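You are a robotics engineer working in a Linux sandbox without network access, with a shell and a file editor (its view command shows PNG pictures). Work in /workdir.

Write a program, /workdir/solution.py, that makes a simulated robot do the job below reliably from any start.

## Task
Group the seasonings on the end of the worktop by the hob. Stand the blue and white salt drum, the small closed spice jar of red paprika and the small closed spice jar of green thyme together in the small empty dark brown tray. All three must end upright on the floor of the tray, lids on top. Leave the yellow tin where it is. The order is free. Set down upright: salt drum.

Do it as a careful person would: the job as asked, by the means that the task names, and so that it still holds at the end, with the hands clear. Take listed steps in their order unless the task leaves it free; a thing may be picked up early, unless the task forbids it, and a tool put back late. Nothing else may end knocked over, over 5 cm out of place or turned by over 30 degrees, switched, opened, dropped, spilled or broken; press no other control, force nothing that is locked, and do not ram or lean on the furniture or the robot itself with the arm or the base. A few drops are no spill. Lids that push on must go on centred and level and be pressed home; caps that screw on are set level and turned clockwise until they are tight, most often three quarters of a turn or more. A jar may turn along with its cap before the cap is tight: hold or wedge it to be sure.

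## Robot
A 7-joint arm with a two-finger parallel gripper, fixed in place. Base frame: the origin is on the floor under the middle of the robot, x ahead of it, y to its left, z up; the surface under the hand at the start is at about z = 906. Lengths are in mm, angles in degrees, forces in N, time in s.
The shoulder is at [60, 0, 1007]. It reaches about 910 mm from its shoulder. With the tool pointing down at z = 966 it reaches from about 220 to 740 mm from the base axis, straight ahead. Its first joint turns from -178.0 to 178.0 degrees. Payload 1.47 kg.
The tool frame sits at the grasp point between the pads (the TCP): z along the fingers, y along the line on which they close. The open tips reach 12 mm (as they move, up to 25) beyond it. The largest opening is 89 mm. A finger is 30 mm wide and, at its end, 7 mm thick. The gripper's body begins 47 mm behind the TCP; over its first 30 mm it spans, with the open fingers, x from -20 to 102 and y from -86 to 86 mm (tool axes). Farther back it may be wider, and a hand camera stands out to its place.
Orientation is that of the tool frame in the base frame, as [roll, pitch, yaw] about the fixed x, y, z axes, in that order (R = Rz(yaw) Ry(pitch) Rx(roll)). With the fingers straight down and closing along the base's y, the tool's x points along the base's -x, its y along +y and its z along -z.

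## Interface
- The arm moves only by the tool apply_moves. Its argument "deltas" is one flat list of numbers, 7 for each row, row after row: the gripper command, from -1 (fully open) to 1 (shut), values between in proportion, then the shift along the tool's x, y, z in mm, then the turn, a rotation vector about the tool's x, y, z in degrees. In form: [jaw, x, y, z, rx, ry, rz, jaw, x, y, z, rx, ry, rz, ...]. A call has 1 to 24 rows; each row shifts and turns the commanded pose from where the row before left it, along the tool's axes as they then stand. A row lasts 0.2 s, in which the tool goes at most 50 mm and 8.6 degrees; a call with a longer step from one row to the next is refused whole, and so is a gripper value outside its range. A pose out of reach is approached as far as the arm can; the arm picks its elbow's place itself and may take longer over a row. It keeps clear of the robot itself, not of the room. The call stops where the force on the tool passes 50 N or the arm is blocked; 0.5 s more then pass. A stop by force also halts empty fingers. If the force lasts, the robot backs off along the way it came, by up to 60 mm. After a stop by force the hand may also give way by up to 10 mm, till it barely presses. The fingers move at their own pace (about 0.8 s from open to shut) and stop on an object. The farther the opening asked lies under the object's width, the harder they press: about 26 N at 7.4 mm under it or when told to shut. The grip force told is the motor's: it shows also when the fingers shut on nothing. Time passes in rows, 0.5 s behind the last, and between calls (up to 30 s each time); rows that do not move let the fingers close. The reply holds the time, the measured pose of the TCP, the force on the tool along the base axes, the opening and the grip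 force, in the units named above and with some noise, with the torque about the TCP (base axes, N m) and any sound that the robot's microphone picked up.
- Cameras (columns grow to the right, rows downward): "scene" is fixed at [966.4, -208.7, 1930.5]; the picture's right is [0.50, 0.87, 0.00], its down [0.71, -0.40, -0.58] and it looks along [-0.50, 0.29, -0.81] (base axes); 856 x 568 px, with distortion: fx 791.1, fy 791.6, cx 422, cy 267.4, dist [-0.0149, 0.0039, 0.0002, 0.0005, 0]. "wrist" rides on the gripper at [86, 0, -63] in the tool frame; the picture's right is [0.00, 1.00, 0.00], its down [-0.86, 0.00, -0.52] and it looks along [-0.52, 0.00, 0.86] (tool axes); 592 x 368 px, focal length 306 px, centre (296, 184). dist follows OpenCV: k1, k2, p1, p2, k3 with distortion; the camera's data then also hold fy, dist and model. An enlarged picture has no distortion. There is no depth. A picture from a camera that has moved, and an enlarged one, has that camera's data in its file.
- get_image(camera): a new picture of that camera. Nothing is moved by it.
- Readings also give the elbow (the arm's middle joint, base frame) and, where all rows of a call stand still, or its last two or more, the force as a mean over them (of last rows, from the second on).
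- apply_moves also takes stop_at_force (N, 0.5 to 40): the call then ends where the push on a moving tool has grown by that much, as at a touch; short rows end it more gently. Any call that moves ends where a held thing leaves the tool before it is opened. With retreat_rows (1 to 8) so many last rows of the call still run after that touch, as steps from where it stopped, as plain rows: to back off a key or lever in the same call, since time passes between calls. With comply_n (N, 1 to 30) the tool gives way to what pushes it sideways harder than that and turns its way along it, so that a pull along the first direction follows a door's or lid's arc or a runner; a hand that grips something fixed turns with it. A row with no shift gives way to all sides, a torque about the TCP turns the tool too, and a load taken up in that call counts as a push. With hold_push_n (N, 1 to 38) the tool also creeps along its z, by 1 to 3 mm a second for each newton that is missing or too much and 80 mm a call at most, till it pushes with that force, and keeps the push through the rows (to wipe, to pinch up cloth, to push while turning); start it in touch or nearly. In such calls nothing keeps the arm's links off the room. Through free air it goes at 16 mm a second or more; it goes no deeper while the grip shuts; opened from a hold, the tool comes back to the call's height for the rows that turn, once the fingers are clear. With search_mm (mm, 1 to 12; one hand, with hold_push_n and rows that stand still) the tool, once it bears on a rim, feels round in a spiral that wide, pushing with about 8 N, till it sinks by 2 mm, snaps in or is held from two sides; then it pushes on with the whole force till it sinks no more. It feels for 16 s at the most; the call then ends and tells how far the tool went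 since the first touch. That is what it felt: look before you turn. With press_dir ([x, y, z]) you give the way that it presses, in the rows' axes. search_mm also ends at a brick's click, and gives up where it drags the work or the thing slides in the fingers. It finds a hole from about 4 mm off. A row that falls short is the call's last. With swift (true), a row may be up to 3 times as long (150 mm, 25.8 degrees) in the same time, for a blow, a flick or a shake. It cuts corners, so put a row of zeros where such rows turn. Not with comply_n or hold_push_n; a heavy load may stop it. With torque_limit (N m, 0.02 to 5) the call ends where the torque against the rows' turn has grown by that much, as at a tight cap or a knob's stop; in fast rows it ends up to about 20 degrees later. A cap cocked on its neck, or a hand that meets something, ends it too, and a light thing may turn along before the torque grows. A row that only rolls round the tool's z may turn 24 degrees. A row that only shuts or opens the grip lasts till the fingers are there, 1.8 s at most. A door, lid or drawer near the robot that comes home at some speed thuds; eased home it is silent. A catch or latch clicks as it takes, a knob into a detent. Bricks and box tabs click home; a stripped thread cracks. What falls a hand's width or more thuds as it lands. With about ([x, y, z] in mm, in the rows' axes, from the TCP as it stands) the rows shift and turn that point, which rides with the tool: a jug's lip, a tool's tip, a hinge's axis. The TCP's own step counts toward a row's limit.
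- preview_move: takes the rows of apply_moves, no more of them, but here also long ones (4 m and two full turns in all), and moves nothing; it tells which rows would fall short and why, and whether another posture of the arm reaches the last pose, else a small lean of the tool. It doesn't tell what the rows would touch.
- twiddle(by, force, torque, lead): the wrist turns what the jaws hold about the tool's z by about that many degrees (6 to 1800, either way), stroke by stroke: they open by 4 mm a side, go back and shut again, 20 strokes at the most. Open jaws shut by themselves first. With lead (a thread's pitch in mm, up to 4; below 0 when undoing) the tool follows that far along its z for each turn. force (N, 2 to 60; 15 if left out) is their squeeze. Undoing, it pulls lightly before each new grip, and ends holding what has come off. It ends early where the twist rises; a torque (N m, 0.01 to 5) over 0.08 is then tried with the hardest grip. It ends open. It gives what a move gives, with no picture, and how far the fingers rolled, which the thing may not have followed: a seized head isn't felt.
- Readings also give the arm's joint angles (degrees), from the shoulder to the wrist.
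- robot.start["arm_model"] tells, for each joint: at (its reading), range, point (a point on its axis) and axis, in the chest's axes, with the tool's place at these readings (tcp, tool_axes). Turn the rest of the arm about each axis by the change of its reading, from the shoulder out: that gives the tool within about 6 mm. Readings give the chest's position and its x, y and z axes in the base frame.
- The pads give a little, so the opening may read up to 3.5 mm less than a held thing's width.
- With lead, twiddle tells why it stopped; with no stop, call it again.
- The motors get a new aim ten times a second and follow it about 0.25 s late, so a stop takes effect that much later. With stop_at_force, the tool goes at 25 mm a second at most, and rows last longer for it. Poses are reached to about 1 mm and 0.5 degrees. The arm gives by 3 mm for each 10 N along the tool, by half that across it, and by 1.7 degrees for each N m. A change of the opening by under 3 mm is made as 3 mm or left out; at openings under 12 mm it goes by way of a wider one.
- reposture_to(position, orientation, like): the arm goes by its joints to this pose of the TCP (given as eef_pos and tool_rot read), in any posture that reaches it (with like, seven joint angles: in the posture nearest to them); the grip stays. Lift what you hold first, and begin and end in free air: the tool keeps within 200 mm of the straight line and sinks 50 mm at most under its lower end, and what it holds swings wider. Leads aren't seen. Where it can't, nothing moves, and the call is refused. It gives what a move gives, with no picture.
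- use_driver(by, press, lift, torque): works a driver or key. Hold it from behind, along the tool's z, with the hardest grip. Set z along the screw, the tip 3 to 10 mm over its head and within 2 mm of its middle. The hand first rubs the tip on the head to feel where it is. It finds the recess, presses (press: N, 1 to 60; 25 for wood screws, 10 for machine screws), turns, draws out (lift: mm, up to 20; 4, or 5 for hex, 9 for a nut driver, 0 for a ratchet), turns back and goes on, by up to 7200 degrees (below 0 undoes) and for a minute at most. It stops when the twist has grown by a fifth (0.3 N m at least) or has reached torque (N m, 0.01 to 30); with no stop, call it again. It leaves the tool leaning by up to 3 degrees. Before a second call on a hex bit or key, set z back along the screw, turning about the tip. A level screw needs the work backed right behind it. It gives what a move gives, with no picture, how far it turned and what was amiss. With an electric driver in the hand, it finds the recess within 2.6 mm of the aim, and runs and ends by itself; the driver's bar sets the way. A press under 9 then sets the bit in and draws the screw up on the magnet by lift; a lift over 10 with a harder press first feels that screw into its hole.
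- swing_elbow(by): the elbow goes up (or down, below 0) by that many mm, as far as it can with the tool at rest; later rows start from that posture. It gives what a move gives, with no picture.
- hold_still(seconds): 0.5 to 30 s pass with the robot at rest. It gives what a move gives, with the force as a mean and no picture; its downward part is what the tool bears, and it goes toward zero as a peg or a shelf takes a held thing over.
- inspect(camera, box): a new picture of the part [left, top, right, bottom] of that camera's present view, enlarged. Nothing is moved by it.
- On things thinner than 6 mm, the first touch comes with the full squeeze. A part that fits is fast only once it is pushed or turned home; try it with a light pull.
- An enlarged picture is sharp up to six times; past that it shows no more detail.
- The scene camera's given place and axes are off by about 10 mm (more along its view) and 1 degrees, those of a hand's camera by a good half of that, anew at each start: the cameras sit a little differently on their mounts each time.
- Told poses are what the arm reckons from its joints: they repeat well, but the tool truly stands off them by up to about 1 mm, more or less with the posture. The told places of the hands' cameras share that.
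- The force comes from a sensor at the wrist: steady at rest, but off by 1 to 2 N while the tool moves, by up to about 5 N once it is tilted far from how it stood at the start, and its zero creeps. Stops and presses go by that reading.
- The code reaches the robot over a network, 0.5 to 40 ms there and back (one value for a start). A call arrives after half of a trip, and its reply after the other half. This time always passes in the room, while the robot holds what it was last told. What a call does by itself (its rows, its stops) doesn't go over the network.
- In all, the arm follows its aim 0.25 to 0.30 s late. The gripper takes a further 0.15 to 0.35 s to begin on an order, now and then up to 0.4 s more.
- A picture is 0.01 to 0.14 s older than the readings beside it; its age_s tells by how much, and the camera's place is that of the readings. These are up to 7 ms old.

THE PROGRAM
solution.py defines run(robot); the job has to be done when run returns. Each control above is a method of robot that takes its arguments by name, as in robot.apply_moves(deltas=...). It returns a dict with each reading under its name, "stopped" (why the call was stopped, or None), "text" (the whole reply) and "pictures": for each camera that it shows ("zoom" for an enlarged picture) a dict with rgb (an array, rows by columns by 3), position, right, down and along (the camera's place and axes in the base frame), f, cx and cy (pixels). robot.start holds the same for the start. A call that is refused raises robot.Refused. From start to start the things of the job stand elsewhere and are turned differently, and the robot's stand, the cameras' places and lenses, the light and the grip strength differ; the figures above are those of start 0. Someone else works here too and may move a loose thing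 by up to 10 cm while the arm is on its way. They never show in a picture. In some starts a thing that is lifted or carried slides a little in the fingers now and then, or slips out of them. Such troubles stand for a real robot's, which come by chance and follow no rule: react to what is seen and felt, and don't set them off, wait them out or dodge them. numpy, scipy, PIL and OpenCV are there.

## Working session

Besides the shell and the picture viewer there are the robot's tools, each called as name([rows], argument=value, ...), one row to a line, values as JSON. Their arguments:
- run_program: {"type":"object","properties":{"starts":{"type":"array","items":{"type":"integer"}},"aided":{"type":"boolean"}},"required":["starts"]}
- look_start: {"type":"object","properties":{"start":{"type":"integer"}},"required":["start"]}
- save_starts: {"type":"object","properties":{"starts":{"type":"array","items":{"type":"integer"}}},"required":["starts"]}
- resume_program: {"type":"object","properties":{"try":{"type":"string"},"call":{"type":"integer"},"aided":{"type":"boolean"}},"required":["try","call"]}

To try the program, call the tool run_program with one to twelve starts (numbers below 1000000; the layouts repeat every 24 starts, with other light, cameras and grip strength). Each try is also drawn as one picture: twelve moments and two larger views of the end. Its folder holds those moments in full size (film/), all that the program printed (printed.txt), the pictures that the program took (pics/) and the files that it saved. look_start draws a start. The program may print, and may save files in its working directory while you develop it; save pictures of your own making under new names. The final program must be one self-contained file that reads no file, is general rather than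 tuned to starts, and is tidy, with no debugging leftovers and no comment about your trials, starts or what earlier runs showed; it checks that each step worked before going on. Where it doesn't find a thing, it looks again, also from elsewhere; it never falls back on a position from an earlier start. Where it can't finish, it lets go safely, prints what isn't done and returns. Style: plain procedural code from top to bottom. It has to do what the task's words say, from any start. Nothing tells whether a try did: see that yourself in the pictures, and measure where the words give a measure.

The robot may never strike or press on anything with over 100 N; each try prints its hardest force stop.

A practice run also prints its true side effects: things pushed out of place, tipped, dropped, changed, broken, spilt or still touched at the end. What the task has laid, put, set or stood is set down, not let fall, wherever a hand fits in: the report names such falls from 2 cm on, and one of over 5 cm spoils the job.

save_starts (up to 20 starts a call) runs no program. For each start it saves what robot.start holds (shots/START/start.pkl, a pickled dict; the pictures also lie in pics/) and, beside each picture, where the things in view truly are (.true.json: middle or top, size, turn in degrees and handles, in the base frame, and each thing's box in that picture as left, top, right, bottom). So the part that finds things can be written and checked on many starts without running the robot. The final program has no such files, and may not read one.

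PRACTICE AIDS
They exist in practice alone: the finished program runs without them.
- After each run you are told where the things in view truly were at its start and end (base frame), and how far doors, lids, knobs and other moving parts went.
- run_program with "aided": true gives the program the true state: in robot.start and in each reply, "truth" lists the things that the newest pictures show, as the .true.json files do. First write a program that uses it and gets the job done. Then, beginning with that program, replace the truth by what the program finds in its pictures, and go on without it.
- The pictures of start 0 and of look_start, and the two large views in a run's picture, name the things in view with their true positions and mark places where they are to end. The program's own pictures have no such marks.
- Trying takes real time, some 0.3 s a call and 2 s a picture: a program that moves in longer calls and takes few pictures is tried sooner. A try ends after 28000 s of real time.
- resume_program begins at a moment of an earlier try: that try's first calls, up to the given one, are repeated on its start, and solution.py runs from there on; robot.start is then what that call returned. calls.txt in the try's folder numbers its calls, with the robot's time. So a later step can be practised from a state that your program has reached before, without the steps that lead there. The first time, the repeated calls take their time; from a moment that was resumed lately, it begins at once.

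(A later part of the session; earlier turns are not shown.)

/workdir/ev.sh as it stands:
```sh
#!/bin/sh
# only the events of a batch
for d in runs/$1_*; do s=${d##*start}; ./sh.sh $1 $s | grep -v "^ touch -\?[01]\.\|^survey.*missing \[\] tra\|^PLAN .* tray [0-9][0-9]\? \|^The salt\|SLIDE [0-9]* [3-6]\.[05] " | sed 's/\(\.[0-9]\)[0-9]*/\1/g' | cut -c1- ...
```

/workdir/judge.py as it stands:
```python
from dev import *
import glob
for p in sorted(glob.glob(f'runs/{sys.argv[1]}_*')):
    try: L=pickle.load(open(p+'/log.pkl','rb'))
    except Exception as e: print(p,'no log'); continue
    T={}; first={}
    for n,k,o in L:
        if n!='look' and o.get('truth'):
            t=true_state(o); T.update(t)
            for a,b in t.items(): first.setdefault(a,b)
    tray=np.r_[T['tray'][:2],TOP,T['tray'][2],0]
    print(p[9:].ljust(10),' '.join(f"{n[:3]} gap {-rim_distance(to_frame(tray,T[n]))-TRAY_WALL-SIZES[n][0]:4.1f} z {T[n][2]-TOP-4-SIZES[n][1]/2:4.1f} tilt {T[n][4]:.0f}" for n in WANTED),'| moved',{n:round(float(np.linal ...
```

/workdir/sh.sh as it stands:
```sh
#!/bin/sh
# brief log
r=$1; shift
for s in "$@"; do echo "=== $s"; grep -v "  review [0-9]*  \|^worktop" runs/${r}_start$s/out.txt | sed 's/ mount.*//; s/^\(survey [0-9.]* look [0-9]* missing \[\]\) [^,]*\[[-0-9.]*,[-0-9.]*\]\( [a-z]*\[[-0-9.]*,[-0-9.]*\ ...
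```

run_program(starts=[175,180,193,199,217,223,247,192,194,195,196,197], aided=true)

```text
start 175: the program ran to its end; ended at 268 s after 143 calls; force stops 0; side effects: none; picture: runs/019_start175/film.png
truly, at the start (base frame, mm): blue salt drum middle [317.0, 600.0, 962.0], turned 75.0 degrees; condiment tray top [153.0, 440.0, 904.0], turned -125.0 degrees; paprika spice jar middle [301.0, 516.0, 947.0], turned 91.0 degrees; thyme spice jar middle [80.0, 676.0, 947.0], turned -90.0 degrees; moka pot lid middle [-160.0, 405.0, 1122.0], turned to -0.0 degrees (shut 0.0, open 100.0); moka pot top middle [-137.0, 405.0, 1068.0], turned 0.0 degrees; moka pot boiler middle [-160.0, 405.0, 980.0], turned 0.0 degrees; front right ring knob middle [-15.0, 355.0, 922.0], turned to 0.0 degrees (shut 0.0, open 160.0); front left ring knob middle [-15.0, 435.0, 922.0], turned to 0.0 degrees (shut 0.0, open 160.0); back right ring knob middle [-15.0, 515.0, 922.0], turned to 0.0 degrees (shut 0.0, open 160.0); back left ring knob middle [-15.0, 595.0, 922.0], turned to 0.0 degrees (shut 0.0, open 160.0); condiment tray middle [153.0, 440.0, 912.0], turned -125.0 degrees
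truly, at the end (base frame, mm): blue salt drum middle [176.0, 426.0, 966.0], turned 135.0 degrees; paprika spice jar middle [107.0, 445.0, 951.0], turned 86.0 degrees; thyme spice jar middle [135.0, 485.0, 951.0], turned -118.0 degrees; yellow chicory tin middle [280.0, 726.0, 975.0], turned -50.0 degrees; back left ring knob middle [-15.0, 595.0, 922.0], turned to 0.0 degrees (shut 0.0, open 160.0); white coarse salt tub middle [75.0, 780.0, 931.0], turned 100.0 degrees; back right ring knob middle [-15.0, 515.0, 922.0], turned to 0.0 degrees (shut 0.0, open 160.0); hob spark button middle [-15.0, 672.0, 907.0], slid to -0.0 (shut 0.0, open 2.0); moka pot lid middle [-160.0, 405.0, 1122.0], turned to -0.0 degrees (shut 0.0, open 100.0); condiment tray middle [153.0, 440.0, 912.0], turned -125.0 degrees; front left ring knob middle [-15.0, 435.0, 922.0], turned to 0.0 degrees (shut 0.0, open 160.0); moka pot top middle [-137.0, 405.0, 1068.0], turned 0.0 degrees; front right ring knob middle [-15.0, 355.0, 922.0], turned to 0.0 degrees (shut 0.0, open 160.0); moka pot boiler middle [-160.0, 405.0, 980.0], turned 0.0 degrees
truly, parts that move: moka pot lid turns from 0 (shut) to 100 (open) degrees: -0 at the start, -0 to -0 on the way, -0 at the end; front right ring knob turns from 0 (shut) to 160 (open) degrees: 0 at the start, 0 to 0 on the way, 0 at the end; front left ring knob turns from 0 (shut) to 160 (open) degrees: 0 at the start, 0 to 0 on the way, 0 at the end; back right ring knob turns from 0 (shut) to 160 (open) degrees: 0 at the start, 0 to 0 on the way, 0 at the end; back left ring knob turns from 0 (shut) to 160 (open) degrees: 0 at the start, 0 to 0 on the way, 0 at the end; hob spark button slides from 0 (shut) to 2 (open) mm: -0 at the start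, -0 to -0 on the way, -0 at the end; candle drawer slides from 0 (shut) to 384 (open) mm: 0 at the start, 0 to 0 on the way, 0 at the end

start 180: the program ran to its end; ended at 202 s after 116 calls; force stops 0; side effects: none; picture: runs/019_start180/film.png
truly, at the start (base frame, mm): blue salt drum middle [608.0, 119.0, 962.0], turned -157.0 degrees; condiment tray top [412.0, 182.0, 904.0], turned -120.0 degrees; paprika spice jar middle [512.0, 96.0, 947.0], turned -135.0 degrees; thyme spice jar middle [546.0, 419.0, 947.0], turned -43.0 degrees; moka pot lid middle [279.0, 435.0, 1122.0], turned to -0.0 degrees (shut 0.0, open 100.0); moka pot top middle [295.0, 419.0, 1068.0], turned -45.0 degrees; moka pot boiler middle [279.0, 435.0, 980.0], turned -45.0 degrees; front right ring knob middle [346.0, 297.0, 922.0], turned to 0.0 degrees (shut 0.0, open 160.0); front left ring knob middle [403.0, 354.0, 922.0], turned to 0.0 degrees (shut 0.0, open 160.0); back right ring knob middle [460.0, 410.0, 922.0], turned to 0.0 degrees (shut 0.0, open 160.0); condiment tray middle [412.0, 182.0, 912.0], turned -120.0 degrees; back left ring knob middle [516.0, 467.0, 922.0], turned to 0.0 degrees (shut 0.0, open 160.0); hob spark button middle [571.0, 521.0, 907.0], slid to -0.0 (shut 0.0, open 2.0)
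truly, at the end (base frame, mm): blue salt drum middle [434.0, 169.0, 966.0], turned -157.0 degrees; condiment tray top [412.0, 182.0, 904.0], turned -120.0 degrees; paprika spice jar middle [364.0, 181.0, 951.0], turned -135.0 degrees; thyme spice jar middle [390.0, 223.0, 951.0], turned -98.0 degrees; moka pot lid middle [279.0, 435.0, 1122.0], turned to -0.0 degrees (shut 0.0, open 100.0); moka pot top middle [295.0, 419.0, 1068.0], turned -45.0 degrees; condiment tray middle [412.0, 182.0, 912.0], turned -120.0 degrees; front right ring knob middle [346.0, 297.0, 922.0], turned to 0.0 degrees (shut 0.0, open 160.0); front left ring knob middle [403.0, 354.0, 922.0], turned to 0.0 degrees (shut 0.0, open 160.0); back right ring knob middle [460.0, 410.0, 922.0], turned to 0.0 degrees (shut 0.0, open 160.0); yellow chicory tin middle [696.0, 280.0, 975.0], turned -95.0 degrees; moka pot boiler middle [279.0, 435.0, 980.0], turned -45.0 degrees; back left ring knob middle [516.0, 467.0, 922.0], turned to 0.0 degrees (shut 0.0, open 160.0)
truly, parts that move: moka pot lid turns from 0 (shut) to 100 (open) degrees: -0 at the start, -0 to -0 on the way, -0 at the end; front right ring knob turns from 0 (shut) to 160 (open) degrees: 0 at the start, 0 to 0 on the way, 0 at the end; front left ring knob turns from 0 (shut) to 160 (open) degrees: 0 at the start, 0 to 0 on the way, 0 at the end; back right ring knob turns from 0 (shut) to 160 (open) degrees: 0 at the start, 0 to 0 on the way, 0 at the end; back left ring knob turns from 0 (shut) to 160 (open) degrees: 0 at the start, 0 to 0 on the way, 0 at the end; hob spark button slides from 0 (shut) to 2 (open) mm: -0 at the start, -0 to -0 on the way, -0 at the end; candle drawer slides from 0 (shut) to 384 (open) mm: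 0 at the start, 0 to 0 on the way, 0 at the end

start 193: the program ran to its end; ended at 248 s after 140 calls; force stops 0; side effects: none; picture: runs/019_start193/film.png
truly, at the start (base frame, mm): blue salt drum middle [327.0, 426.0, 962.0], turned -40.0 degrees; condiment tray top [126.0, 391.0, 904.0], turned 131.0 degrees; paprika spice jar middle [261.0, 309.0, 947.0], turned 90.0 degrees; thyme spice jar middle [207.0, 602.0, 947.0], turned -179.0 degrees; moka pot lid middle [-160.0, 405.0, 1122.0], turned to -0.0 degrees (shut 0.0, open 100.0); moka pot top middle [-137.0, 405.0, 1068.0], turned 0.0 degrees; moka pot boiler middle [-160.0, 405.0, 980.0], turned 0.0 degrees; front right ring knob middle [-15.0, 355.0, 922.0], turned to 0.0 degrees (shut 0.0, open 160.0); front left ring knob middle [-15.0, 435.0, 922.0], turned to 0.0 degrees (shut 0.0, open 160.0); back right ring knob middle [-15.0, 515.0, 922.0], turned to 0.0 degrees (shut 0.0, open 160.0); back left ring knob middle [-15.0, 595.0, 922.0], turned to 0.0 degrees (shut 0.0, open 160.0); condiment tray middle [126.0, 391.0, 912.0], turned 131.0 degrees; hob spark button middle [-15.0, 672.0, 907.0], slid to -0.0 (shut 0.0, open 2.0)
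truly, at the end (base frame, mm): blue salt drum middle [144.0, 409.0, 966.0], turned -54.0 degrees; condiment tray top [126.0, 391.0, 904.0], turned 131.0 degrees; paprika spice jar middle [111.0, 347.0, 951.0], turned 90.0 degrees; thyme spice jar middle [81.0, 384.0, 951.0], turned -114.0 degrees; condiment tray middle [126.0, 391.0, 912.0], turned 131.0 degrees; yellow chicory tin middle [330.0, 590.0, 975.0], turned -50.0 degrees; front right ring knob middle [-15.0, 355.0, 922.0], turned to 0.0 degrees (shut 0.0, open 160.0); front left ring knob middle [-15.0, 435.0, 922.0], turned to 0.0 degrees (shut 0.0, open 160.0)
truly, parts that move: moka pot lid turns from 0 (shut) to 100 (open) degrees: -0 at the start, -0 to -0 on the way, -0 at the end; front right ring knob turns from 0 (shut) to 160 (open) degrees: 0 at the start, 0 to 0 on the way, 0 at the end; front left ring knob turns from 0 (shut) to 160 (open) degrees: 0 at the start, 0 to 0 on the way, 0 at the end; back right ring knob turns from 0 (shut) to 160 (open) degrees: 0 at the start, 0 to 0 on the way, 0 at the end; back left ring knob turns from 0 (shut) to 160 (open) degrees: 0 at the start, 0 to 0 on the way, 0 at the end; hob spark button slides from 0 (shut) to 2 (open) mm: -0 at the start, -0 to -0 on the way, -0 at the end

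start 199: the program ran to its end; ended at 253 s after 142 calls; force stops 0; side effects: none; picture: runs/019_start199/film.png
truly, at the start (base frame, mm): blue salt drum middle [317.0, 600.0, 962.0], turned 75.0 degrees; condiment tray top [153.0, 440.0, 904.0], turned -125.0 degrees; paprika spice jar middle [301.0, 516.0, 947.0], turned 91.0 degrees; thyme spice jar middle [80.0, 676.0, 947.0], turned -90.0 degrees; condiment tray middle [153.0, 440.0, 912.0], turned -125.0 degrees; yellow chicory tin middle [280.0, 726.0, 975.0], turned -50.0 degrees; candle drawer middle [205.0, 456.0, 779.0], slid to 0.0 (shut 0.0, open 384.0); back right ring knob middle [-15.0, 515.0, 922.0], turned to 0.0 degrees (shut 0.0, open 160.0)
truly, at the end (base frame, mm): blue salt drum middle [190.0, 420.0, 966.0], turned 4.0 degrees; paprika spice jar middle [106.0, 446.0, 951.0], turned 82.0 degrees; thyme spice jar middle [134.0, 483.0, 951.0], turned -115.0 degrees; condiment tray middle [156.0, 438.0, 912.0], turned -126.0 degrees; yellow chicory tin middle [280.0, 726.0, 975.0], turned -50.0 degrees; front left ring knob middle [-15.0, 435.0, 922.0], turned to 0.0 degrees (shut 0.0, open 160.0); front right ring knob middle [-15.0, 355.0, 922.0], turned to 0.0 degrees (shut 0.0, open 160.0); back right ring knob middle [-15.0, 515.0, 922.0], turned to 0.0 degrees (shut 0.0, open 160.0); moka pot lid middle [-160.0, 405.0, 1122.0], turned to -0.0 degrees (shut 0.0, open 100.0); back left ring knob middle [-15.0, 595.0, 922.0], turned to 0.0 degrees (shut 0.0, open 160.0); candle drawer middle [205.0, 456.0, 779.0], slid to 0.0 (shut 0.0, open 384.0)
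truly, parts that move: candle drawer slides from 0 (shut) to 384 (open) mm: 0 at the start, 0 to 0 on the way, 0 at the end; back right ring knob turns from 0 (shut) to 160 (open) degrees: 0 at the start, 0 to 0 on the way, 0 at the end; front left ring knob turns from 0 (shut) to 160 (open) degrees: 0 at the start, 0 to 0 on the way, 0 at the end; front right ring knob turns from 0 (shut) to 160 (open) degrees: 0 at the start, 0 to 0 on the way, 0 at the end; back left ring knob turns from 0 (shut) to 160 (open) degrees: 0 at the start, 0 to 0 on the way, 0 at the end; hob spark button slides from 0 (shut) to 2 (open) mm: -0 at the start, -0 to -0 on the way, -0 at the end; moka pot lid turns from 0 (shut) to 100 (open) degrees: -0 at the start, -0 to -0 on the way, -0 at the end

start 217: the program ran to its end; ended at 190 s after 110 calls; force stops 0; side effects: none; picture: runs/019_start217/film.png
truly, at the start (base frame, mm): blue salt drum middle [327.0, 426.0, 962.0], turned -40.0 degrees; condiment tray top [126.0, 391.0, 904.0], turned 131.0 degrees; paprika spice jar middle [261.0, 309.0, 947.0], turned 90.0 degrees; thyme spice jar middle [207.0, 602.0, 947.0], turned -179.0 degrees; moka pot lid middle [-160.0, 405.0, 1122.0], turned to -0.0 degrees (shut 0.0, open 100.0); moka pot top middle [-138.0, 405.0, 1068.0], turned 0.0 degrees; moka pot boiler middle [-160.0, 405.0, 980.0], turned 0.0 degrees; front right ring knob middle [-15.0, 355.0, 922.0], turned to 0.0 degrees (shut 0.0, open 160.0); front left ring knob middle [-15.0, 435.0, 922.0], turned to 0.0 degrees (shut 0.0, open 160.0); back right ring knob middle [-15.0, 515.0, 922.0], turned to 0.0 degrees (shut 0.0, open 160.0); condiment tray middle [126.0, 391.0, 912.0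], turned 131.0 degrees; back left ring knob middle [-15.0, 595.0, 922.0], turned to 0.0 degrees (shut 0.0, open 160.0); hob spark button middle [-15.0, 672.0, 907.0], slid to -0.0 (shut 0.0, open 2.0)
truly, at the end (base frame, mm): blue salt drum middle [143.0, 407.0, 966.0], turned -40.0 degrees; paprika spice jar middle [111.0, 345.0, 951.0], turned 90.0 degrees; thyme spice jar middle [79.0, 383.0, 951.0], turned -114.0 degrees; back right ring knob middle [-15.0, 515.0, 922.0], turned to 0.0 degrees (shut 0.0, open 160.0); condiment tray middle [126.0, 391.0, 912.0], turned 131.0 degrees; front left ring knob middle [-15.0, 435.0, 922.0], turned to 0.0 degrees (shut 0.0, open 160.0); back left ring knob middle [-15.0, 595.0, 922.0], turned to 0.0 degrees (shut 0.0, open 160.0); moka pot lid middle [-160.0, 405.0, 1122.0], turned to -0.0 degrees (shut 0.0, open 100.0); moka pot top middle [-138.0, 405.0, 1068.0], turned 0.0 degrees; front right ring knob middle [-15.0, 355.0, 922.0], turned to 0.0 degrees (shut 0.0, open 160.0); yellow chicory tin middle [330.0, 590.0, 975.0], turned -50.0 degrees; hob spark button middle [-15.0, 672.0, 907.0], slid to -0.0 (shut 0.0, open 2.0); moka pot boiler middle [-160.0, 405.0, 980.0], turned 0.0 degrees; white coarse salt tub middle [75.0, 780.0, 931.0], turned 100.0 degrees
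truly, parts that move: moka pot lid turns from 0 (shut) to 100 (open) degrees: -0 at the start, -0 to -0 on the way, -0 at the end; front right ring knob turns from 0 (shut) to 160 (open) degrees: 0 at the start, 0 to 0 on the way, 0 at the end; front left ring knob turns from 0 (shut) to 160 (open) degrees: 0 at the start, 0 to 0 on the way, 0 at the end; back right ring knob turns from 0 (shut) to 160 (open) degrees: 0 at the start, 0 to 0 on the way, 0 at the end; back left ring knob turns from 0 (shut) to 160 (open) degrees: 0 at the start, 0 to 0 on the way, 0 at the end; hob spark button slides from 0 (shut) to 2 (open) mm: -0 at the start, -0 to -0 on the way, -0 at the end

start 223: the program ran to its end; ended at 192 s after 113 calls; force stops 0; side effects: none; picture: runs/019_start223/film.png
truly, at the start (base frame, mm): blue salt drum middle [317.0, 600.0, 962.0], turned 75.0 degrees; condiment tray top [153.0, 440.0, 904.0], turned -125.0 degrees; paprika spice jar middle [301.0, 516.0, 947.0], turned 91.0 degrees; thyme spice jar middle [80.0, 676.0, 947.0], turned -90.0 degrees; moka pot lid middle [-160.0, 405.0, 1122.0], turned to -0.0 degrees (shut 0.0, open 100.0); moka pot top middle [-138.0, 405.0, 1068.0], turned 0.0 degrees; moka pot boiler middle [-160.0, 405.0, 980.0], turned 0.0 degrees; front right ring knob middle [-15.0, 355.0, 922.0], turned to 0.0 degrees (shut 0.0, open 160.0); front left ring knob middle [-15.0, 435.0, 922.0], turned to 0.0 degrees (shut 0.0, open 160.0); back right ring knob middle [-15.0, 515.0, 922.0], turned to 0.0 degrees (shut 0.0, open 160.0); back left ring knob middle [-15.0, 595.0, 922.0], turned to 0.0 degrees (shut 0.0, open 160.0); condiment tray middle [153.0, 440.0, 912.0], turned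 -125.0 degrees; hob spark button middle [-15.0, 672.0, 907.0], slid to -0.0 (shut 0.0, open 2.0)
truly, at the end (base frame, mm): blue salt drum middle [173.0, 425.0, 966.0], turned 5.0 degrees; condiment tray top [153.0, 440.0, 904.0], turned -125.0 degrees; paprika spice jar middle [105.0, 444.0, 951.0], turned 91.0 degrees; thyme spice jar middle [133.0, 483.0, 951.0], turned -90.0 degrees; condiment tray middle [153.0, 440.0, 912.0], turned -125.0 degrees; back right ring knob middle [-15.0, 515.0, 922.0], turned to 0.0 degrees (shut 0.0, open 160.0); front left ring knob middle [-15.0, 435.0, 922.0], turned to 0.0 degrees (shut 0.0, open 160.0); back left ring knob middle [-15.0, 595.0, 922.0], turned to 0.0 degrees (shut 0.0, open 160.0); moka pot lid middle [-160.0, 405.0, 1122.0], turned to -0.0 degrees (shut 0.0, open 100.0); moka pot top middle [-138.0, 405.0, 1068.0], turned 0.0 degrees; front right ring knob middle [-15.0, 355.0, 922.0], turned to 0.0 degrees (shut 0.0, open 160.0); hob spark button middle [-15.0, 672.0, 907.0], slid to -0.0 (shut 0.0, open 2.0); moka pot boiler middle [-160.0, 405.0, 980.0], turned 0.0 degrees; yellow chicory tin middle [280.0, 726.0, 975.0], turned -50.0 degrees; white coarse salt tub middle [75.0, 780.0, 931.0], turned 100.0 degrees; candle drawer middle [205.0, 456.0, 779.0], slid to 0.0 (shut 0.0, open 384.0)
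truly, parts that move: moka pot lid turns from 0 (shut) to 100 (open) degrees: -0 at the start, -0 to -0 on the way, -0 at the end; front right ring knob turns from 0 (shut) to 160 (open) degrees: 0 at the start, 0 to 0 on the way, 0 at the end; front left ring knob turns from 0 (shut) to 160 (open) degrees: 0 at the start, 0 to 0 on the way, 0 at the end; back right ring knob turns from 0 (shut) to 160 (open) degrees: 0 at the start, 0 to 0 on the way, 0 at the end; back left ring knob turns from 0 (shut) to 160 (open) degrees: 0 at the start, 0 to 0 on the way, 0 at the end; hob spark button slides from 0 (shut) to 2 (open) mm: -0 at the start, -0 to -0 on the way, -0 at the end; candle drawer slides from 0 (shut) to 384 (open) mm: 0 at the start, 0 to 0 on the way, 0 at the end

start 247: the program ran to its end; ended at 194 s after 114 calls; force stops 0; side effects: none; picture: runs/019_start247/film.png
truly, at the start (base frame, mm): blue salt drum middle [317.0, 600.0, 962.0], turned 75.0 degrees; condiment tray top [153.0, 440.0, 904.0], turned -125.0 degrees; paprika spice jar middle [301.0, 516.0, 947.0], turned 91.0 degrees; thyme spice jar middle [80.0, 676.0, 947.0], turned -90.0 degrees; condiment tray middle [153.0, 440.0, 912.0], turned -125.0 degrees; yellow chicory tin middle [280.0, 726.0, 975.0], turned -50.0 degrees; front right ring knob middle [-15.0, 355.0, 922.0], turned to 0.0 degrees (shut 0.0, open 160.0); front left ring knob middle [-15.0, 435.0, 922.0], turned to 0.0 degrees (shut 0.0, open 160.0); back right ring knob middle [-15.0, 515.0, 922.0], turned to 0.0 degrees (shut 0.0, open 160.0)
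truly, at the end (base frame, mm): blue salt drum middle [172.0, 425.0, 966.0], turned 11.0 degrees; condiment tray top [153.0, 440.0, 904.0], turned -125.0 degrees; paprika spice jar middle [104.0, 444.0, 951.0], turned 91.0 degrees; thyme spice jar middle [133.0, 482.0, 951.0], turned -105.0 degrees; condiment tray middle [153.0, 440.0, 912.0], turned -125.0 degrees; back right ring knob middle [-15.0, 515.0, 922.0], turned to 0.0 degrees (shut 0.0, open 160.0); front left ring knob middle [-15.0, 435.0, 922.0], turned to 0.0 degrees (shut 0.0, open 160.0); back left ring knob middle [-15.0, 595.0, 922.0], turned to 0.0 degrees (shut 0.0, open 160.0); moka pot lid middle [-160.0, 405.0, 1122.0], turned to -0.0 degrees (shut 0.0, open 100.0); moka pot top middle [-137.0, 405.0, 1068.0], turned 0.0 degrees; front right ring knob middle [-15.0, 355.0, 922.0], turned to 0.0 degrees (shut 0.0, open 160.0); hob spark button middle [-15.0, 672.0, 907.0], slid to -0.0 (shut 0.0, open 2.0); yellow chicory tin middle [280.0, 726.0, 975.0], turned -50.0 degrees; white coarse salt tub middle [75.0, 780.0, 931.0], turned 100.0 degrees
truly, parts that move: front right ring knob turns from 0 (shut) to 160 (open) degrees: 0 at the start, 0 to 0 on the way, 0 at the end; front left ring knob turns from 0 (shut) to 160 (open) degrees: 0 at the start, 0 to 0 on the way, 0 at the end; back right ring knob turns from 0 (shut) to 160 (open) degrees: 0 at the start, 0 to 0 on the way, 0 at the end; moka pot lid turns from 0 (shut) to 100 (open) degrees: -0 at the start, -0 to -0 on the way, -0 at the end; back left ring knob turns from 0 (shut) to 160 (open) degrees: 0 at the start, 0 to 0 on the way, 0 at the end; hob spark button slides from 0 (shut) to 2 (open) mm: -0 at the start, -0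 to -0 on the way, -0 at the end

start 192: the program ran to its end; ended at 339 s after 183 calls; force stops 0; side effects: none; picture: runs/019_start192/film.png
truly, at the start (base frame, mm): blue salt drum middle [612.0, 47.0, 962.0], turned 165.0 degrees; condiment tray top [476.0, 141.0, 904.0], turned -154.0 degrees; paprika spice jar middle [544.0, -37.0, 947.0], turned -45.0 degrees; thyme spice jar middle [631.0, 203.0, 947.0], turned -50.0 degrees; condiment tray middle [476.0, 141.0, 912.0], turned -154.0 degrees
truly, at the end (base frame, mm): blue salt drum middle [498.0, 111.0, 966.0], turned 156.0 degrees; paprika spice jar middle [437.0, 168.0, 951.0], turned -45.0 degrees; thyme spice jar middle [480.0, 188.0, 951.0], turned -51.0 degrees; yellow chicory tin middle [766.0, 139.0, 975.0], turned -95.0 degrees; condiment tray middle [476.0, 141.0, 912.0], turned -154.0 degrees; knotted bread bag middle [986.0, 117.0, 900.0], turned -45.0 degrees
truly, parts that move: front right ring knob turns from 0 (shut) to 160 (open) degrees: 0 at the start, 0 to 0 on the way, 0 at the end; front left ring knob turns from 0 (shut) to 160 (open) degrees: 0 at the start, 0 to 0 on the way, 0 at the end; moka pot lid turns from 0 (shut) to 100 (open) degrees: -0 at the start, -0 to -0 on the way, -0 at the end; back right ring knob turns from 0 (shut) to 160 (open) degrees: 0 at the start, 0 to 0 on the way, 0 at the end; back left ring knob turns from 0 (shut) to 160 (open) degrees: 0 at the start, 0 to 0 on the way, 0 at the end; hob spark button slides from 0 (shut) to 2 (open) mm: -0 at the start, -0 to -0 on the way, -0 at the end

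start 194: the program ran to its end; ended at 207 s after 114 calls; force stops 0; side effects: none; picture: runs/019_start194/film.png
truly, at the start (base frame, mm): blue salt drum middle [699.0, 262.0, 962.0], turned 53.0 degrees; condiment tray top [515.0, 36.0, 904.0], turned -174.0 degrees; paprika spice jar middle [681.0, 76.0, 947.0], turned -45.0 degrees; thyme spice jar middle [436.0, 189.0, 947.0], turned -46.0 degrees; moka pot lid middle [279.0, 364.0, 1122.0], turned to -0.0 degrees (shut 0.0, open 100.0); moka pot top middle [295.0, 348.0, 1068.0], turned -45.0 degrees; moka pot boiler middle [279.0, 364.0, 980.0], turned -45.0 degrees; front left ring knob middle [403.0, 283.0, 922.0], turned to 0.0 degrees (shut 0.0, open 160.0); back right ring knob middle [460.0, 340.0, 922.0], turned to 0.0 degrees (shut 0.0, open 160.0); front right ring knob middle [346.0, 226.0, 922.0], turned to 0.0 degrees (shut 0.0, open 160.0); back left ring knob middle [516.0, 396.0, 922.0], turned to 0.0 degrees (shut 0.0, open 160.0); hob spark button middle [571.0, 451.0, 907.0], slid to -0.0 (shut 0.0, open 2.0); white coarse salt tub middle [711.0, 463.0, 931.0], turned 55.0 degrees; condiment tray middle [515.0, 36.0, 912.0], turned -174.0 degrees
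truly, at the end (base frame, mm): blue salt drum middle [513.0, 62.0, 966.0], turned -17.0 degrees; paprika spice jar middle [545.0, 1.0, 951.0], turned -49.0 degrees; thyme spice jar middle [496.0, -5.0, 951.0], turned -46.0 degrees; condiment tray middle [515.0, 36.0, 912.0], turned -174.0 degrees; yellow chicory tin middle [758.0, 147.0, 975.0], turned -95.0 degrees; front right ring knob middle [346.0, 226.0, 922.0], turned to 0.0 degrees (shut 0.0, open 160.0); front left ring knob middle [403.0, 283.0, 922.0], turned to 0.0 degrees (shut 0.0, open 160.0); back right ring knob middle [460.0, 340.0, 922.0], turned to 0.0 degrees (shut 0.0, open 160.0); moka pot lid middle [279.0, 364.0, 1122.0], turned to -0.0 degrees (shut 0.0, open 100.0)
truly, parts that move: moka pot lid turns from 0 (shut) to 100 (open) degrees: -0 at the start, -0 to -0 on the way, -0 at the end; front left ring knob turns from 0 (shut) to 160 (open) degrees: 0 at the start, 0 to 0 on the way, 0 at the end; back right ring knob turns from 0 (shut) to 160 (open) degrees: 0 at the start, 0 to 0 on the way, 0 at the end; front right ring knob turns from 0 (shut) to 160 (open) degrees: 0 at the start, 0 to 0 on the way, 0 at the end; back left ring knob turns from 0 (shut) to 160 (open) degrees: 0 at the start, 0 to 0 on the way, 0 at the end; hob spark button slides from 0 (shut) to 2 (open) mm: -0 at the start, -0 to -0 on the way, -0 at the end

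start 195: the program ran to its end; ended at 275 s after 144 calls; force stops 0; side effects: none; picture: runs/019_start195/film.png
truly, at the start (base frame, mm): blue salt drum middle [747.0, 140.0, 962.0], turned -52.0 degrees; condiment tray top [559.0, 245.0, 904.0], turned 100.0 degrees; paprika spice jar middle [509.0, 71.0, 947.0], turned 48.0 degrees; thyme spice jar middle [639.0, 385.0, 947.0], turned -135.0 degrees; moka pot lid middle [279.0, 364.0, 1122.0], turned to -0.0 degrees (shut 0.0, open 100.0); moka pot top middle [295.0, 348.0, 1068.0], turned -45.0 degrees; moka pot boiler middle [279.0, 364.0, 980.0], turned -45.0 degrees; front left ring knob middle [403.0, 283.0, 922.0], turned to 0.0 degrees (shut 0.0, open 160.0); back right ring knob middle [460.0, 340.0, 922.0], turned to 0.0 degrees (shut 0.0, open 160.0); front right ring knob middle [346.0, 226.0, 922.0], turned to 0.0 degrees (shut 0.0, open 160.0); back left ring knob middle [516.0, 396.0, 922.0], turned to 0.0 degrees (shut 0.0, open 160.0); hob spark button middle [571.0, 451.0, 907.0], slid to -0.0 (shut 0.0, open 2.0); condiment tray middle [559.0, 245.0, 912.0], turned 100.0 degrees; white coarse salt tub middle [711.0, 463.0, 931.0], turned 55.0 degrees
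truly, at the end (base frame, mm): blue salt drum middle [589.0, 251.0, 966.0], turned -51.0 degrees; condiment tray top [559.0, 245.0, 904.0], turned 100.0 degrees; paprika spice jar middle [522.0, 216.0, 951.0], turned 47.0 degrees; thyme spice jar middle [513.0, 263.0, 951.0], turned -71.0 degrees; condiment tray middle [559.0, 245.0, 912.0], turned 100.0 degrees; front right ring knob middle [346.0, 226.0, 922.0], turned to 0.0 degrees (shut 0.0, open 160.0); front left ring knob middle [403.0, 283.0, 922.0], turned to 0.0 degrees (shut 0.0, open 160.0); yellow chicory tin middle [816.0, 279.0, 975.0], turned -95.0 degrees; back right ring knob middle [460.0, 340.0, 922.0], turned to 0.0 degrees (shut 0.0, open 160.0); moka pot lid middle [279.0, 364.0, 1122.0], turned to -0.0 degrees (shut 0.0, open 100.0)
truly, parts that move: moka pot lid turns from 0 (shut) to 100 (open) degrees: -0 at the start, -0 to -0 on the way, -0 at the end; front left ring knob turns from 0 (shut) to 160 (open) degrees: 0 at the start, 0 to 0 on the way, 0 at the end; back right ring knob turns from 0 (shut) to 160 (open) degrees: 0 at the start, 0 to 0 on the way, 0 at the end; front right ring knob turns from 0 (shut) to 160 (open) degrees: 0 at the start, 0 to 0 on the way, 0 at the end; back left ring knob turns from 0 (shut) to 160 (open) degrees: 0 at the start, 0 to 0 on the way, 0 at the end; hob spark button slides from 0 (shut) to 2 (open) mm: -0 at the start, -0 to -0 on the way, -0 at the end; candle drawer slides from 0 (shut) to 384 (open) mm: 0 at the start, 0 to 0 on the way, 0 at the end

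start 196: the program ran to its end; ended at 198 s after 120 calls; force stops 0; side effects: none; picture: runs/019_start196/film.png
truly, at the start (base frame, mm): blue salt drum middle [543.0, -271.0, 962.0], turned 82.0 degrees; condiment tray top [426.0, -147.0, 904.0], turned -93.0 degrees; paprika spice jar middle [590.0, -367.0, 947.0], turned -111.0 degrees; thyme spice jar middle [638.0, -80.0, 947.0], turned 180.0 degrees; moka pot lid middle [405.0, 160.0, 1122.0], turned to -0.0 degrees (shut 0.0, open 100.0); moka pot top middle [405.0, 137.0, 1068.0], turned -90.0 degrees; front right ring knob middle [355.0, 15.0, 922.0], turned to -0.0 degrees (shut 0.0, open 160.0); condiment tray middle [426.0, -147.0, 912.0], turned -93.0 degrees; front left ring knob middle [435.0, 15.0, 922.0], turned to 0.0 degrees (shut 0.0, open 160.0); back right ring knob middle [515.0, 15.0, 922.0], turned to 0.0 degrees (shut 0.0, open 160.0); moka pot boiler middle [405.0, 160.0, 980.0], turned -90.0 degrees; back left ring knob middle [595.0, 15.0, 922.0], turned to 0.0 degrees (shut 0.0, open 160.0); yellow chicory tin middle [688.0, -280.0, 975.0], turned -140.0 degrees; hob spark button middle [672.0, 15.0, 907.0], slid to -0.0 (shut 0.0, open 2.0)
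truly, at the end (base frame, mm): blue salt drum middle [451.0, -149.0, 966.0], turned 82.0 degrees; condiment tray top [426.0, -147.0, 904.0], turned -93.0 degrees; paprika spice jar middle [384.0, -170.0, 951.0], turned -105.0 degrees; thyme spice jar middle [387.0, -121.0, 951.0], turned -180.0 degrees; moka pot top middle [405.0, 137.0, 1068.0], turned -90.0 degrees; condiment tray middle [426.0, -147.0, 912.0], turned -93.0 degrees; front right ring knob middle [355.0, 15.0, 922.0], turned to -0.0 degrees (shut 0.0, open 160.0); front left ring knob middle [435.0, 15.0, 922.0], turned to 0.0 degrees (shut 0.0, open 160.0); back right ring knob middle [515.0, 15.0, 922.0], turned to 0.0 degrees (shut 0.0, open 160.0); moka pot boiler middle [405.0, 160.0, 980.0], turned -90.0 degrees; back left ring knob middle [595.0, 15.0, 922.0], turned to 0.0 degrees (shut 0.0, open 160.0); yellow chicory tin middle [688.0, -280.0, 975.0], turned -140.0 degrees
truly, parts that move: moka pot lid turns from 0 (shut) to 100 (open) degrees: -0 at the start, -0 to -0 on the way, -0 at the end; front right ring knob turns from 0 (shut) to 160 (open) degrees: -0 at the start, -0 to -0 on the way, -0 at the end; front left ring knob turns from 0 (shut) to 160 (open) degrees: 0 at the start, 0 to 0 on the way, 0 at the end; back right ring knob turns from 0 (shut) to 160 (open) degrees: 0 at the start, 0 to 0 on the way, 0 at the end; back left ring knob turns from 0 (shut) to 160 (open) degrees: 0 at the start, 0 to 0 on the way, 0 at the end; hob spark button slides from 0 (shut) to 2 (open) mm: -0 at the start, -0 to -0 on the way, -0 at the end

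start 197: the program ran to its end; ended at 433 s after 236 calls; force stops 0; side effects: none; picture: runs/019_start197/film.png
truly, at the start (base frame, mm): blue salt drum middle [581.0, 157.0, 962.0], turned -155.0 degrees; condiment tray top [455.0, 93.0, 904.0], turned 48.0 degrees; paprika spice jar middle [544.0, -7.0, 947.0], turned -135.0 degrees; thyme spice jar middle [603.0, 451.0, 947.0], turned 45.0 degrees; condiment tray middle [455.0, 93.0, 912.0], turned 48.0 degrees; front right ring knob middle [311.0, 262.0, 922.0], turned to 0.0 degrees (shut 0.0, open 160.0); front left ring knob middle [368.0, 318.0, 922.0], turned to 0.0 degrees (shut 0.0, open 160.0); moka pot lid middle [244.0, 400.0, 1122.0], turned to -0.0 degrees (shut 0.0, open 100.0); moka pot top middle [260.0, 384.0, 1068.0], turned -45.0 degrees; back right ring knob middle [424.0, 375.0, 922.0], turned to 0.0 degrees (shut 0.0, open 160.0); moka pot boiler middle [244.0, 400.0, 980.0], turned -45.0 degrees; back left ring knob middle [481.0, 431.0, 922.0], turned to 0.0 degrees (shut 0.0, open 160.0); yellow chicory tin middle [728.0, 177.0, 975.0], turned -95.0 degrees; candle drawer middle [538.0, 178.0, 779.0], slid to 0.0 (shut 0.0, open 384.0)
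truly, at the end (base frame, mm): blue salt drum middle [473.0, 76.0, 966.0], turned -156.0 degrees; paprika spice jar middle [408.0, 102.0, 951.0], turned -129.0 degrees; thyme spice jar middle [442.0, 137.0, 951.0], turned 76.0 degrees; yellow chicory tin middle [728.0, 177.0, 975.0], turned -95.0 degrees; condiment tray middle [455.0, 93.0, 912.0], turned 48.0 degrees; knotted bread bag middle [951.0, 152.0, 900.0], turned -45.0 degrees
truly, parts that move: front right ring knob turns from 0 (shut) to 160 (open) degrees: 0 at the start, 0 to 0 on the way, 0 at the end; front left ring knob turns from 0 (shut) to 160 (open) degrees: 0 at the start, 0 to 0 on the way, 0 at the end; moka pot lid turns from 0 (shut) to 100 (open) degrees: -0 at the start, -0 to -0 on the way, -0 at the end; back right ring knob turns from 0 (shut) to 160 (open) degrees: 0 at the start, 0 to 0 on the way, 0 at the end; back left ring knob turns from 0 (shut) to 160 (open) degrees: 0 at the start, 0 to 0 on the way, 0 at the end; candle drawer slides from 0 (shut) to 384 (open) mm: 0 at the start, 0 to 0 on the way, 0 at the end; hob spark button slides from 0 (shut) to 2 (open) mm: -0 at the start, -0 to -0 on the way, -0 at the end
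```

```bash
cd /workdir; python judge.py 019; ./ev.sh 019 190
```

```text
start175   pap gap  9.7 z -0.5 tilt 0 thy gap  5.5 z -0.5 tilt 0 sal gap 10.1 z -0.5 tilt 0 | moved {'tin': 0, 'tub': 0, 'tray': 0}
start180   pap gap  7.1 z -0.5 tilt 0 thy gap  7.5 z -0.5 tilt 0 sal gap 11.4 z -0.5 tilt 0 | moved {'tin': 0, 'tub': 0, 'tray': 0}
start192   pap gap  8.8 z -0.5 tilt 0 thy gap  7.8 z -0.5 tilt 0 sal gap  0.4 z -0.5 tilt 0 | moved {'tin': 0, 'tub': 0, 'tray': 0}
start193   pap gap  8.6 z -0.5 tilt 0 thy gap  7.8 z -0.5 tilt 0 sal gap 11.6 z -0.5 tilt 0 | moved {'tin': 0, 'tub': 0, 'tray': 0}
start194   pap gap  5.8 z -0.5 tilt 0 thy gap  8.8 z -0.5 tilt 0 sal gap 10.9 z -0.5 tilt 0 | moved {'tin': 0, 'tub': 0, 'tray': 0}
start195   pap gap  9.9 z -0.5 tilt 0 thy gap  6.3 z -0.5 tilt 0 sal gap  6.4 z -0.5 tilt 0 | moved {'tin': 0, 'tub': 0, 'tray': 0}
start196   pap gap  6.8 z -0.5 tilt 0 thy gap  8.1 z -0.5 tilt 0 sal gap 11.9 z -0.5 tilt 0 | moved {'tin': 0, 'tub': 0, 'tray': 0}
start197   pap gap  7.2 z -0.5 tilt 0 thy gap  8.0 z -0.5 tilt 0 sal gap 12.2 z -0.5 tilt 0 | moved {'tin': 0, 'tub': 0, 'tray': 0}
start199   pap gap  6.8 z -0.5 tilt 0 thy gap  7.8 z -0.5 tilt 0 sal gap -1.1 z -0.5 tilt 0 | moved {'tin': 0, 'tub': 0, 'tray': 4}
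start217   pap gap  7.1 z -0.5 tilt 0 thy gap  7.2 z -0.5 tilt 0 sal gap 13.7 z -0.5 tilt 0 | moved {'tin': 0, 'tub': 0, 'tray': 0}
start223   pap gap  7.7 z -0.5 tilt 0 thy gap  8.2 z -0.5 tilt 0 sal gap 12.0 z -0.5 tilt 0 | moved {'tin': 0, 'tub': 0, 'tray': 0}
start247   pap gap  7.2 z -0.5 tilt 0 thy gap  9.1 z -0.5 tilt 0 sal gap 12.8 z -0.5 tilt 0 | moved {'tin': 0, 'tub': 0, 'tray': 0}
=== 175
 SLIDE 20 42.0 35.5 thy[1.0,1.9,0.9]
Letting go and looking again: the thyme has slipped in the fingers.
END 268.1 194
=== 180
END 202.5 158
=== 192
 SLIDE 8 29.0 35.6 pap[0.4,0.4,0.7]
Letting go and looking again: the paprika has slipped in the fingers.
 SLIDE 28 30.0 39.6 thy[1.2,-0.1,-1.8]
Letting go and looking again: the thyme has slipped in the fingers.
 touch 14.5 [-0.1, 0.0, -4.8] 68.4
Letting go and looking again: the salt touched down too early.
 touch 14.3 [0.2, -0.2, -5.0] 68.4
END 339.4 241
=== 193
 SLIDE 31 42.4 69.2 sal[-8.5,-5.2,-0.3]
Letting go and looking again: the salt has slipped in the fingers.
END 248.0 192
=== 194
END 207.0 157
=== 195
 SLIDE 17 24.5 39.7 thy[-1.0,-1.7,-1.9]
Letting go and looking again: the thyme has slipped in the fingers.
 touch 2.1 [-1.0, 0.0, -3.5] 67.9
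 review 43 MOVED tin[-2.1,0.2] tub[-3.8,0.1] sal[-2.2,-0.2] pap[-2.5,-1.2] thy[-1.1,-1.3] tra[-1.4,-1.0,2.2] 0.2
END 274.8 193
=== 196
END 198.4 165
=== 197
 SLIDE 8 41.7 35.2 pap[-0.3,-0.1,-0.4]
Letting go and looking again: the paprika has slipped in the fingers.
 SLIDE 28 21.0 39.6 thy[-0.4,-0.2,-0.2]
Letting go and looking again: the thyme has slipped in the fingers.
 SLIDE 37 26.0 40.0 thy[0.9,0.3,1.0]
Letting go and looking again: the thyme has slipped in the fingers.
 SLIDE 46 18.0 39.6 thy[0.8,-0.4,0.9]
Letting go and looking again: the thyme has slipped in the fingers.
END 433.3 314
=== 199
 SLIDE 8 41.0 35.7 pap[-0.5,1.7,-1.1]
Letting go and looking again: the paprika has slipped in the fingers.
 touch 7.3 [0.1, 0.0, -5.6] 67.2
 review 45 MOVED tin[1.1,0.7] tub[0.9,2.2] sal[-1.5,0.0] pap[-2.6,1.1] thy[-1.5,1.6] tra[-4.1,3.1,-0.4] 0.1
Letting go and looking again: the salt does not stand in the tray.
END 253.0 193
=== 217
 touch 3.6 [-0.1, -0.4, -5.2] 67.9
END 189.9 152
=== 223
END 191.8 156
=== 247
END 194.2 157
```

```bash
cd /workdir && cat t53.py; ./sh.sh 019 192 199 193; for s in 192 199; do python t53.py 019_start$s salt | tail -32; done
```

```text
from dev import *
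run,name=sys.argv[1:3]; prev=None
for i,(k,w,v,r) in enumerate(wlooks(run)):
    T=true_state(r)
    if name in T and (prev is None or np.abs(T[name]-prev).max()>0.6):
        print(i,k,w['held'],T[name].round(1),w['pose'].round(),w['width']); prev=T[name]
=== 192
survey 29.6 look 4 missing [] tra[2.7,2.7,0.3]
PLAN 29.6 paprika tray 9 [ 0. 0. 18. 0.] [546. -35. 965. 100. 0.] [439. 170. 969. 100. 0.] 1.2
 SLIDE 8 29.0 35.6 pap[0.4,0.4,0.7]
Letting go and looking again: the paprika has slipped in the fingers.
 touch 0.9 [0.4, -0.4, 0.2] 35.6
survey 113.5 look 13 missing [] tra[2.5,2.3,0.0]
PLAN 113.5 paprika tray 9 [ 0. 0. 18. 0.] [547. -36. 965. -0. 0.] [439. 170. 969. -0. 0.] 0.9
 touch -0.1 [-0.4, 0.0, 0.5] 39.6
PLAN 156.2 thyme tray 16 [-2. 0. 7. 12.] [634. 203. 955. 10. 12.] [482. 189. 959. 10. 12.] 3.4
 SLIDE 28 30.0 39.6 thy[1.2,-0.1,-1.8]
Letting go and looking again: the thyme has slipped in the fingers.
 touch -1.3 [-0.3, -0.3, 0.7] 39.6
survey 214.4 look 33 missing [] tra[2.1,2.5,0.0]
PLAN 214.4 thyme tray 16 [-2. 0. 7. 12.] [634. 203. 955. 40. 12.] [482. 190. 959. 40. 12.] 4.2
 touch 0.3 [-0.2, -0.2, 0.2] 40.0
PLAN 260.2 salt tray 6 [ 0. 0. 22. 0.] [614. 48. 985. 130. 0.] [489. 121. 989. 130. 0.] 0.2
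 SLIDE 48 5.5 68.4 sal[-3.3,4.4,13.6,0.1,8.0]
 SLIDE 50 3.5 68.4 sal[-10.7,11.5,9.5]
 touch 14.5 [-0.1, 0.0, -4.8] 68.4
Letting go and looking again: the salt touched down too early.
 touch 14.3 [0.2, -0.2, -5.0] 68.4
survey 339.4 look 56 missing [] tra[4.6,0.4,-0.3]
The salt drum, the paprika jar and the thyme jar stand in the tray.
END 339.4 241
=== 199
survey 32.2 look 4 missing [] tra[-1.9,2.8,-0.7]
PLAN 32.2 paprika tray 10 [ 0. 0. 18. 0.] [300. 517. 965. -70. 0.] [104. 447. 969. -70. 0.] 0.9
 SLIDE 8 41.0 35.7 pap[-0.5,1.7,-1.1]
Letting go and looking again: the paprika has slipped in the fingers.
 touch -0.6 [-0.1, 0.1, 0.9] 35.7
survey 95.6 look 13 missing [] tra[-1.3,2.7,-0.9]
PLAN 95.6 paprika tray 10 [ 0. 0. 18. 0.] [300. 515. 965. 225. 0.] [104. 447. 969. 220. 0.] 0.8
 touch -0.1 [0.0, -0.2, 0.5] 39.5
PLAN 139.3 thyme tray 19 [-2. 0. 7. 12.] [ 80. 678. 955. 65. 12.] [132. 485. 959. 40. 12.] 4.8
 touch 0.2 [-0.2, 0.0, 0.1] 39.5
PLAN 187.2 salt tray 13 [-7. 0. 32. 12.] [317. 600. 995. 45. 12.] [171. 427. 999. -20. 12.] 0.5
 touch 7.3 [0.1, 0.0, -5.6] 67.2
 review 45 MOVED tin[1.1,0.7] tub[0.9,2.2] sal[-1.5,0.0] pap[-2.6,1.1] thy[-1.5,1.6] tra[-4.1,3.1,-0.4] 0.1
Letting go and looking again: the salt does not stand in the tray.
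survey 253.0 look 49 missing [] tra[0.5,0.9,0.1]
The salt drum, the paprika jar and the thyme jar stand in the tray.
END 253.0 193
=== 193
survey 33.5 look 4 missing [] tra[0.3,2.9,0.0]
PLAN 33.5 paprika tray 8 [ 0. 0. 18. 0.] [261. 311. 965. 10. 0.] [111. 349. 969. 10. 0.] 0.7
 touch 0.4 [0.0, -0.1, 0.5] 39.5
PLAN 84.0 thyme tray 19 [-2. 0. 7. 12.] [208. 604. 955. 55. 12.] [ 80. 385. 959. 120. 12.] 3.6
 touch 0.1 [0.1, 0.0, 0.3] 40.0
PLAN 129.2 salt tray 6 [ 0. 0. 22. 0.] [327. 427. 985. 30. 0.] [145. 409. 989. 30. 0.] 0.3
 SLIDE 31 42.453692850846664 69.2 sal[-8.5,-5.2,-0.3]
Letting go and looking again: the salt has slipped in the fingers.
 touch -0.0 [1.7, -0.2, 0.7] 69.2
survey 186.0 look 36 missing [] tra[0.4,2.9,-0.1]
PLAN 186.0 salt tray 8 [ 0. 0. 22. 0.] [245. 424. 985. 210. 0.] [145. 410. 989. 210. 0.] 0.3
 SLIDE 40 4.5 67.5 sal[0.9,0.6,-0.2]
 touch -0.5 [0.3, 0.1, -4.5] 67.5
survey 248.0 look 50 missing [] tra[0.0,2.8,-0.2]
The salt drum, the paprika jar and the thyme jar stand in the tray.
END 248.0 192
0 find_room None [612.  47. 962.   0.   0.] [ 374. -115. 1232. -180.    0.] 88.8
46 carry salt [ 614.   48. 1002.    0.    0.] [ 615.   48. 1026.  130.    0.] 70.0
47 carry salt [ 572.   73. 1001.    0.    0.] [ 573.   72. 1025.  130.    0.] 69.6
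48 carry salt [555.  80. 986.   0.   8.] [ 552.   84. 1027.  130.   -0.] 68.4
49 carry salt [539.  87. 987.   0.   1.] [ 531.   97. 1029.  130.   -0.] 68.4
50 carry salt [520.  97. 988.   0.   2.] [ 509.  108. 1029.  130.   -0.] 68.4
51 carry salt [498. 111. 991.   0.   1.] [ 489.  121. 1037.  130.    0.] 68.4
52 put_back salt [498. 111. 967.   0.   1.] [ 489.  120. 1012.  130.    0.] 68.4
53 survey None [498. 111. 966.   0.   0.] [ 532.  235. 1220.  -34.   40.] 88.8
0 find_room None [317. 600. 962.   0.   0.] [ 290.  361. 1194. -180.   -0.] 88.9
38 carry salt [ 318.  601. 1004.    0.    0.] [ 318.  601. 1036.   45.   12.] 67.5
39 carry salt [ 249.  514. 1003.    0.    7.] [ 244.  513. 1037.   13.   12.] 67.2
40 carry salt [ 224.  484. 1003.    0.    7.] [ 220.  484. 1037.    2.   12.] 67.2
41 carry salt [ 208.  465. 1003.    0.    7.] [ 204.  465. 1037.   -5.   12.] 67.2
42 carry salt [ 197.  452. 1002.    0.    7.] [ 193.  453. 1037.  -10.   12.] 67.2
43 carry salt [ 186.  439. 1002.    0.   10.] [ 182.  440. 1038.  -15.   12.] 67.2
44 carry salt [ 175.  426. 1002.    0.   10.] [ 172.  427. 1037.  -20.   12.] 67.2
45 transfer None [190. 420. 966.   0.   0.] [ 154.  433. 1089.  -20.   12.] 83.6
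```

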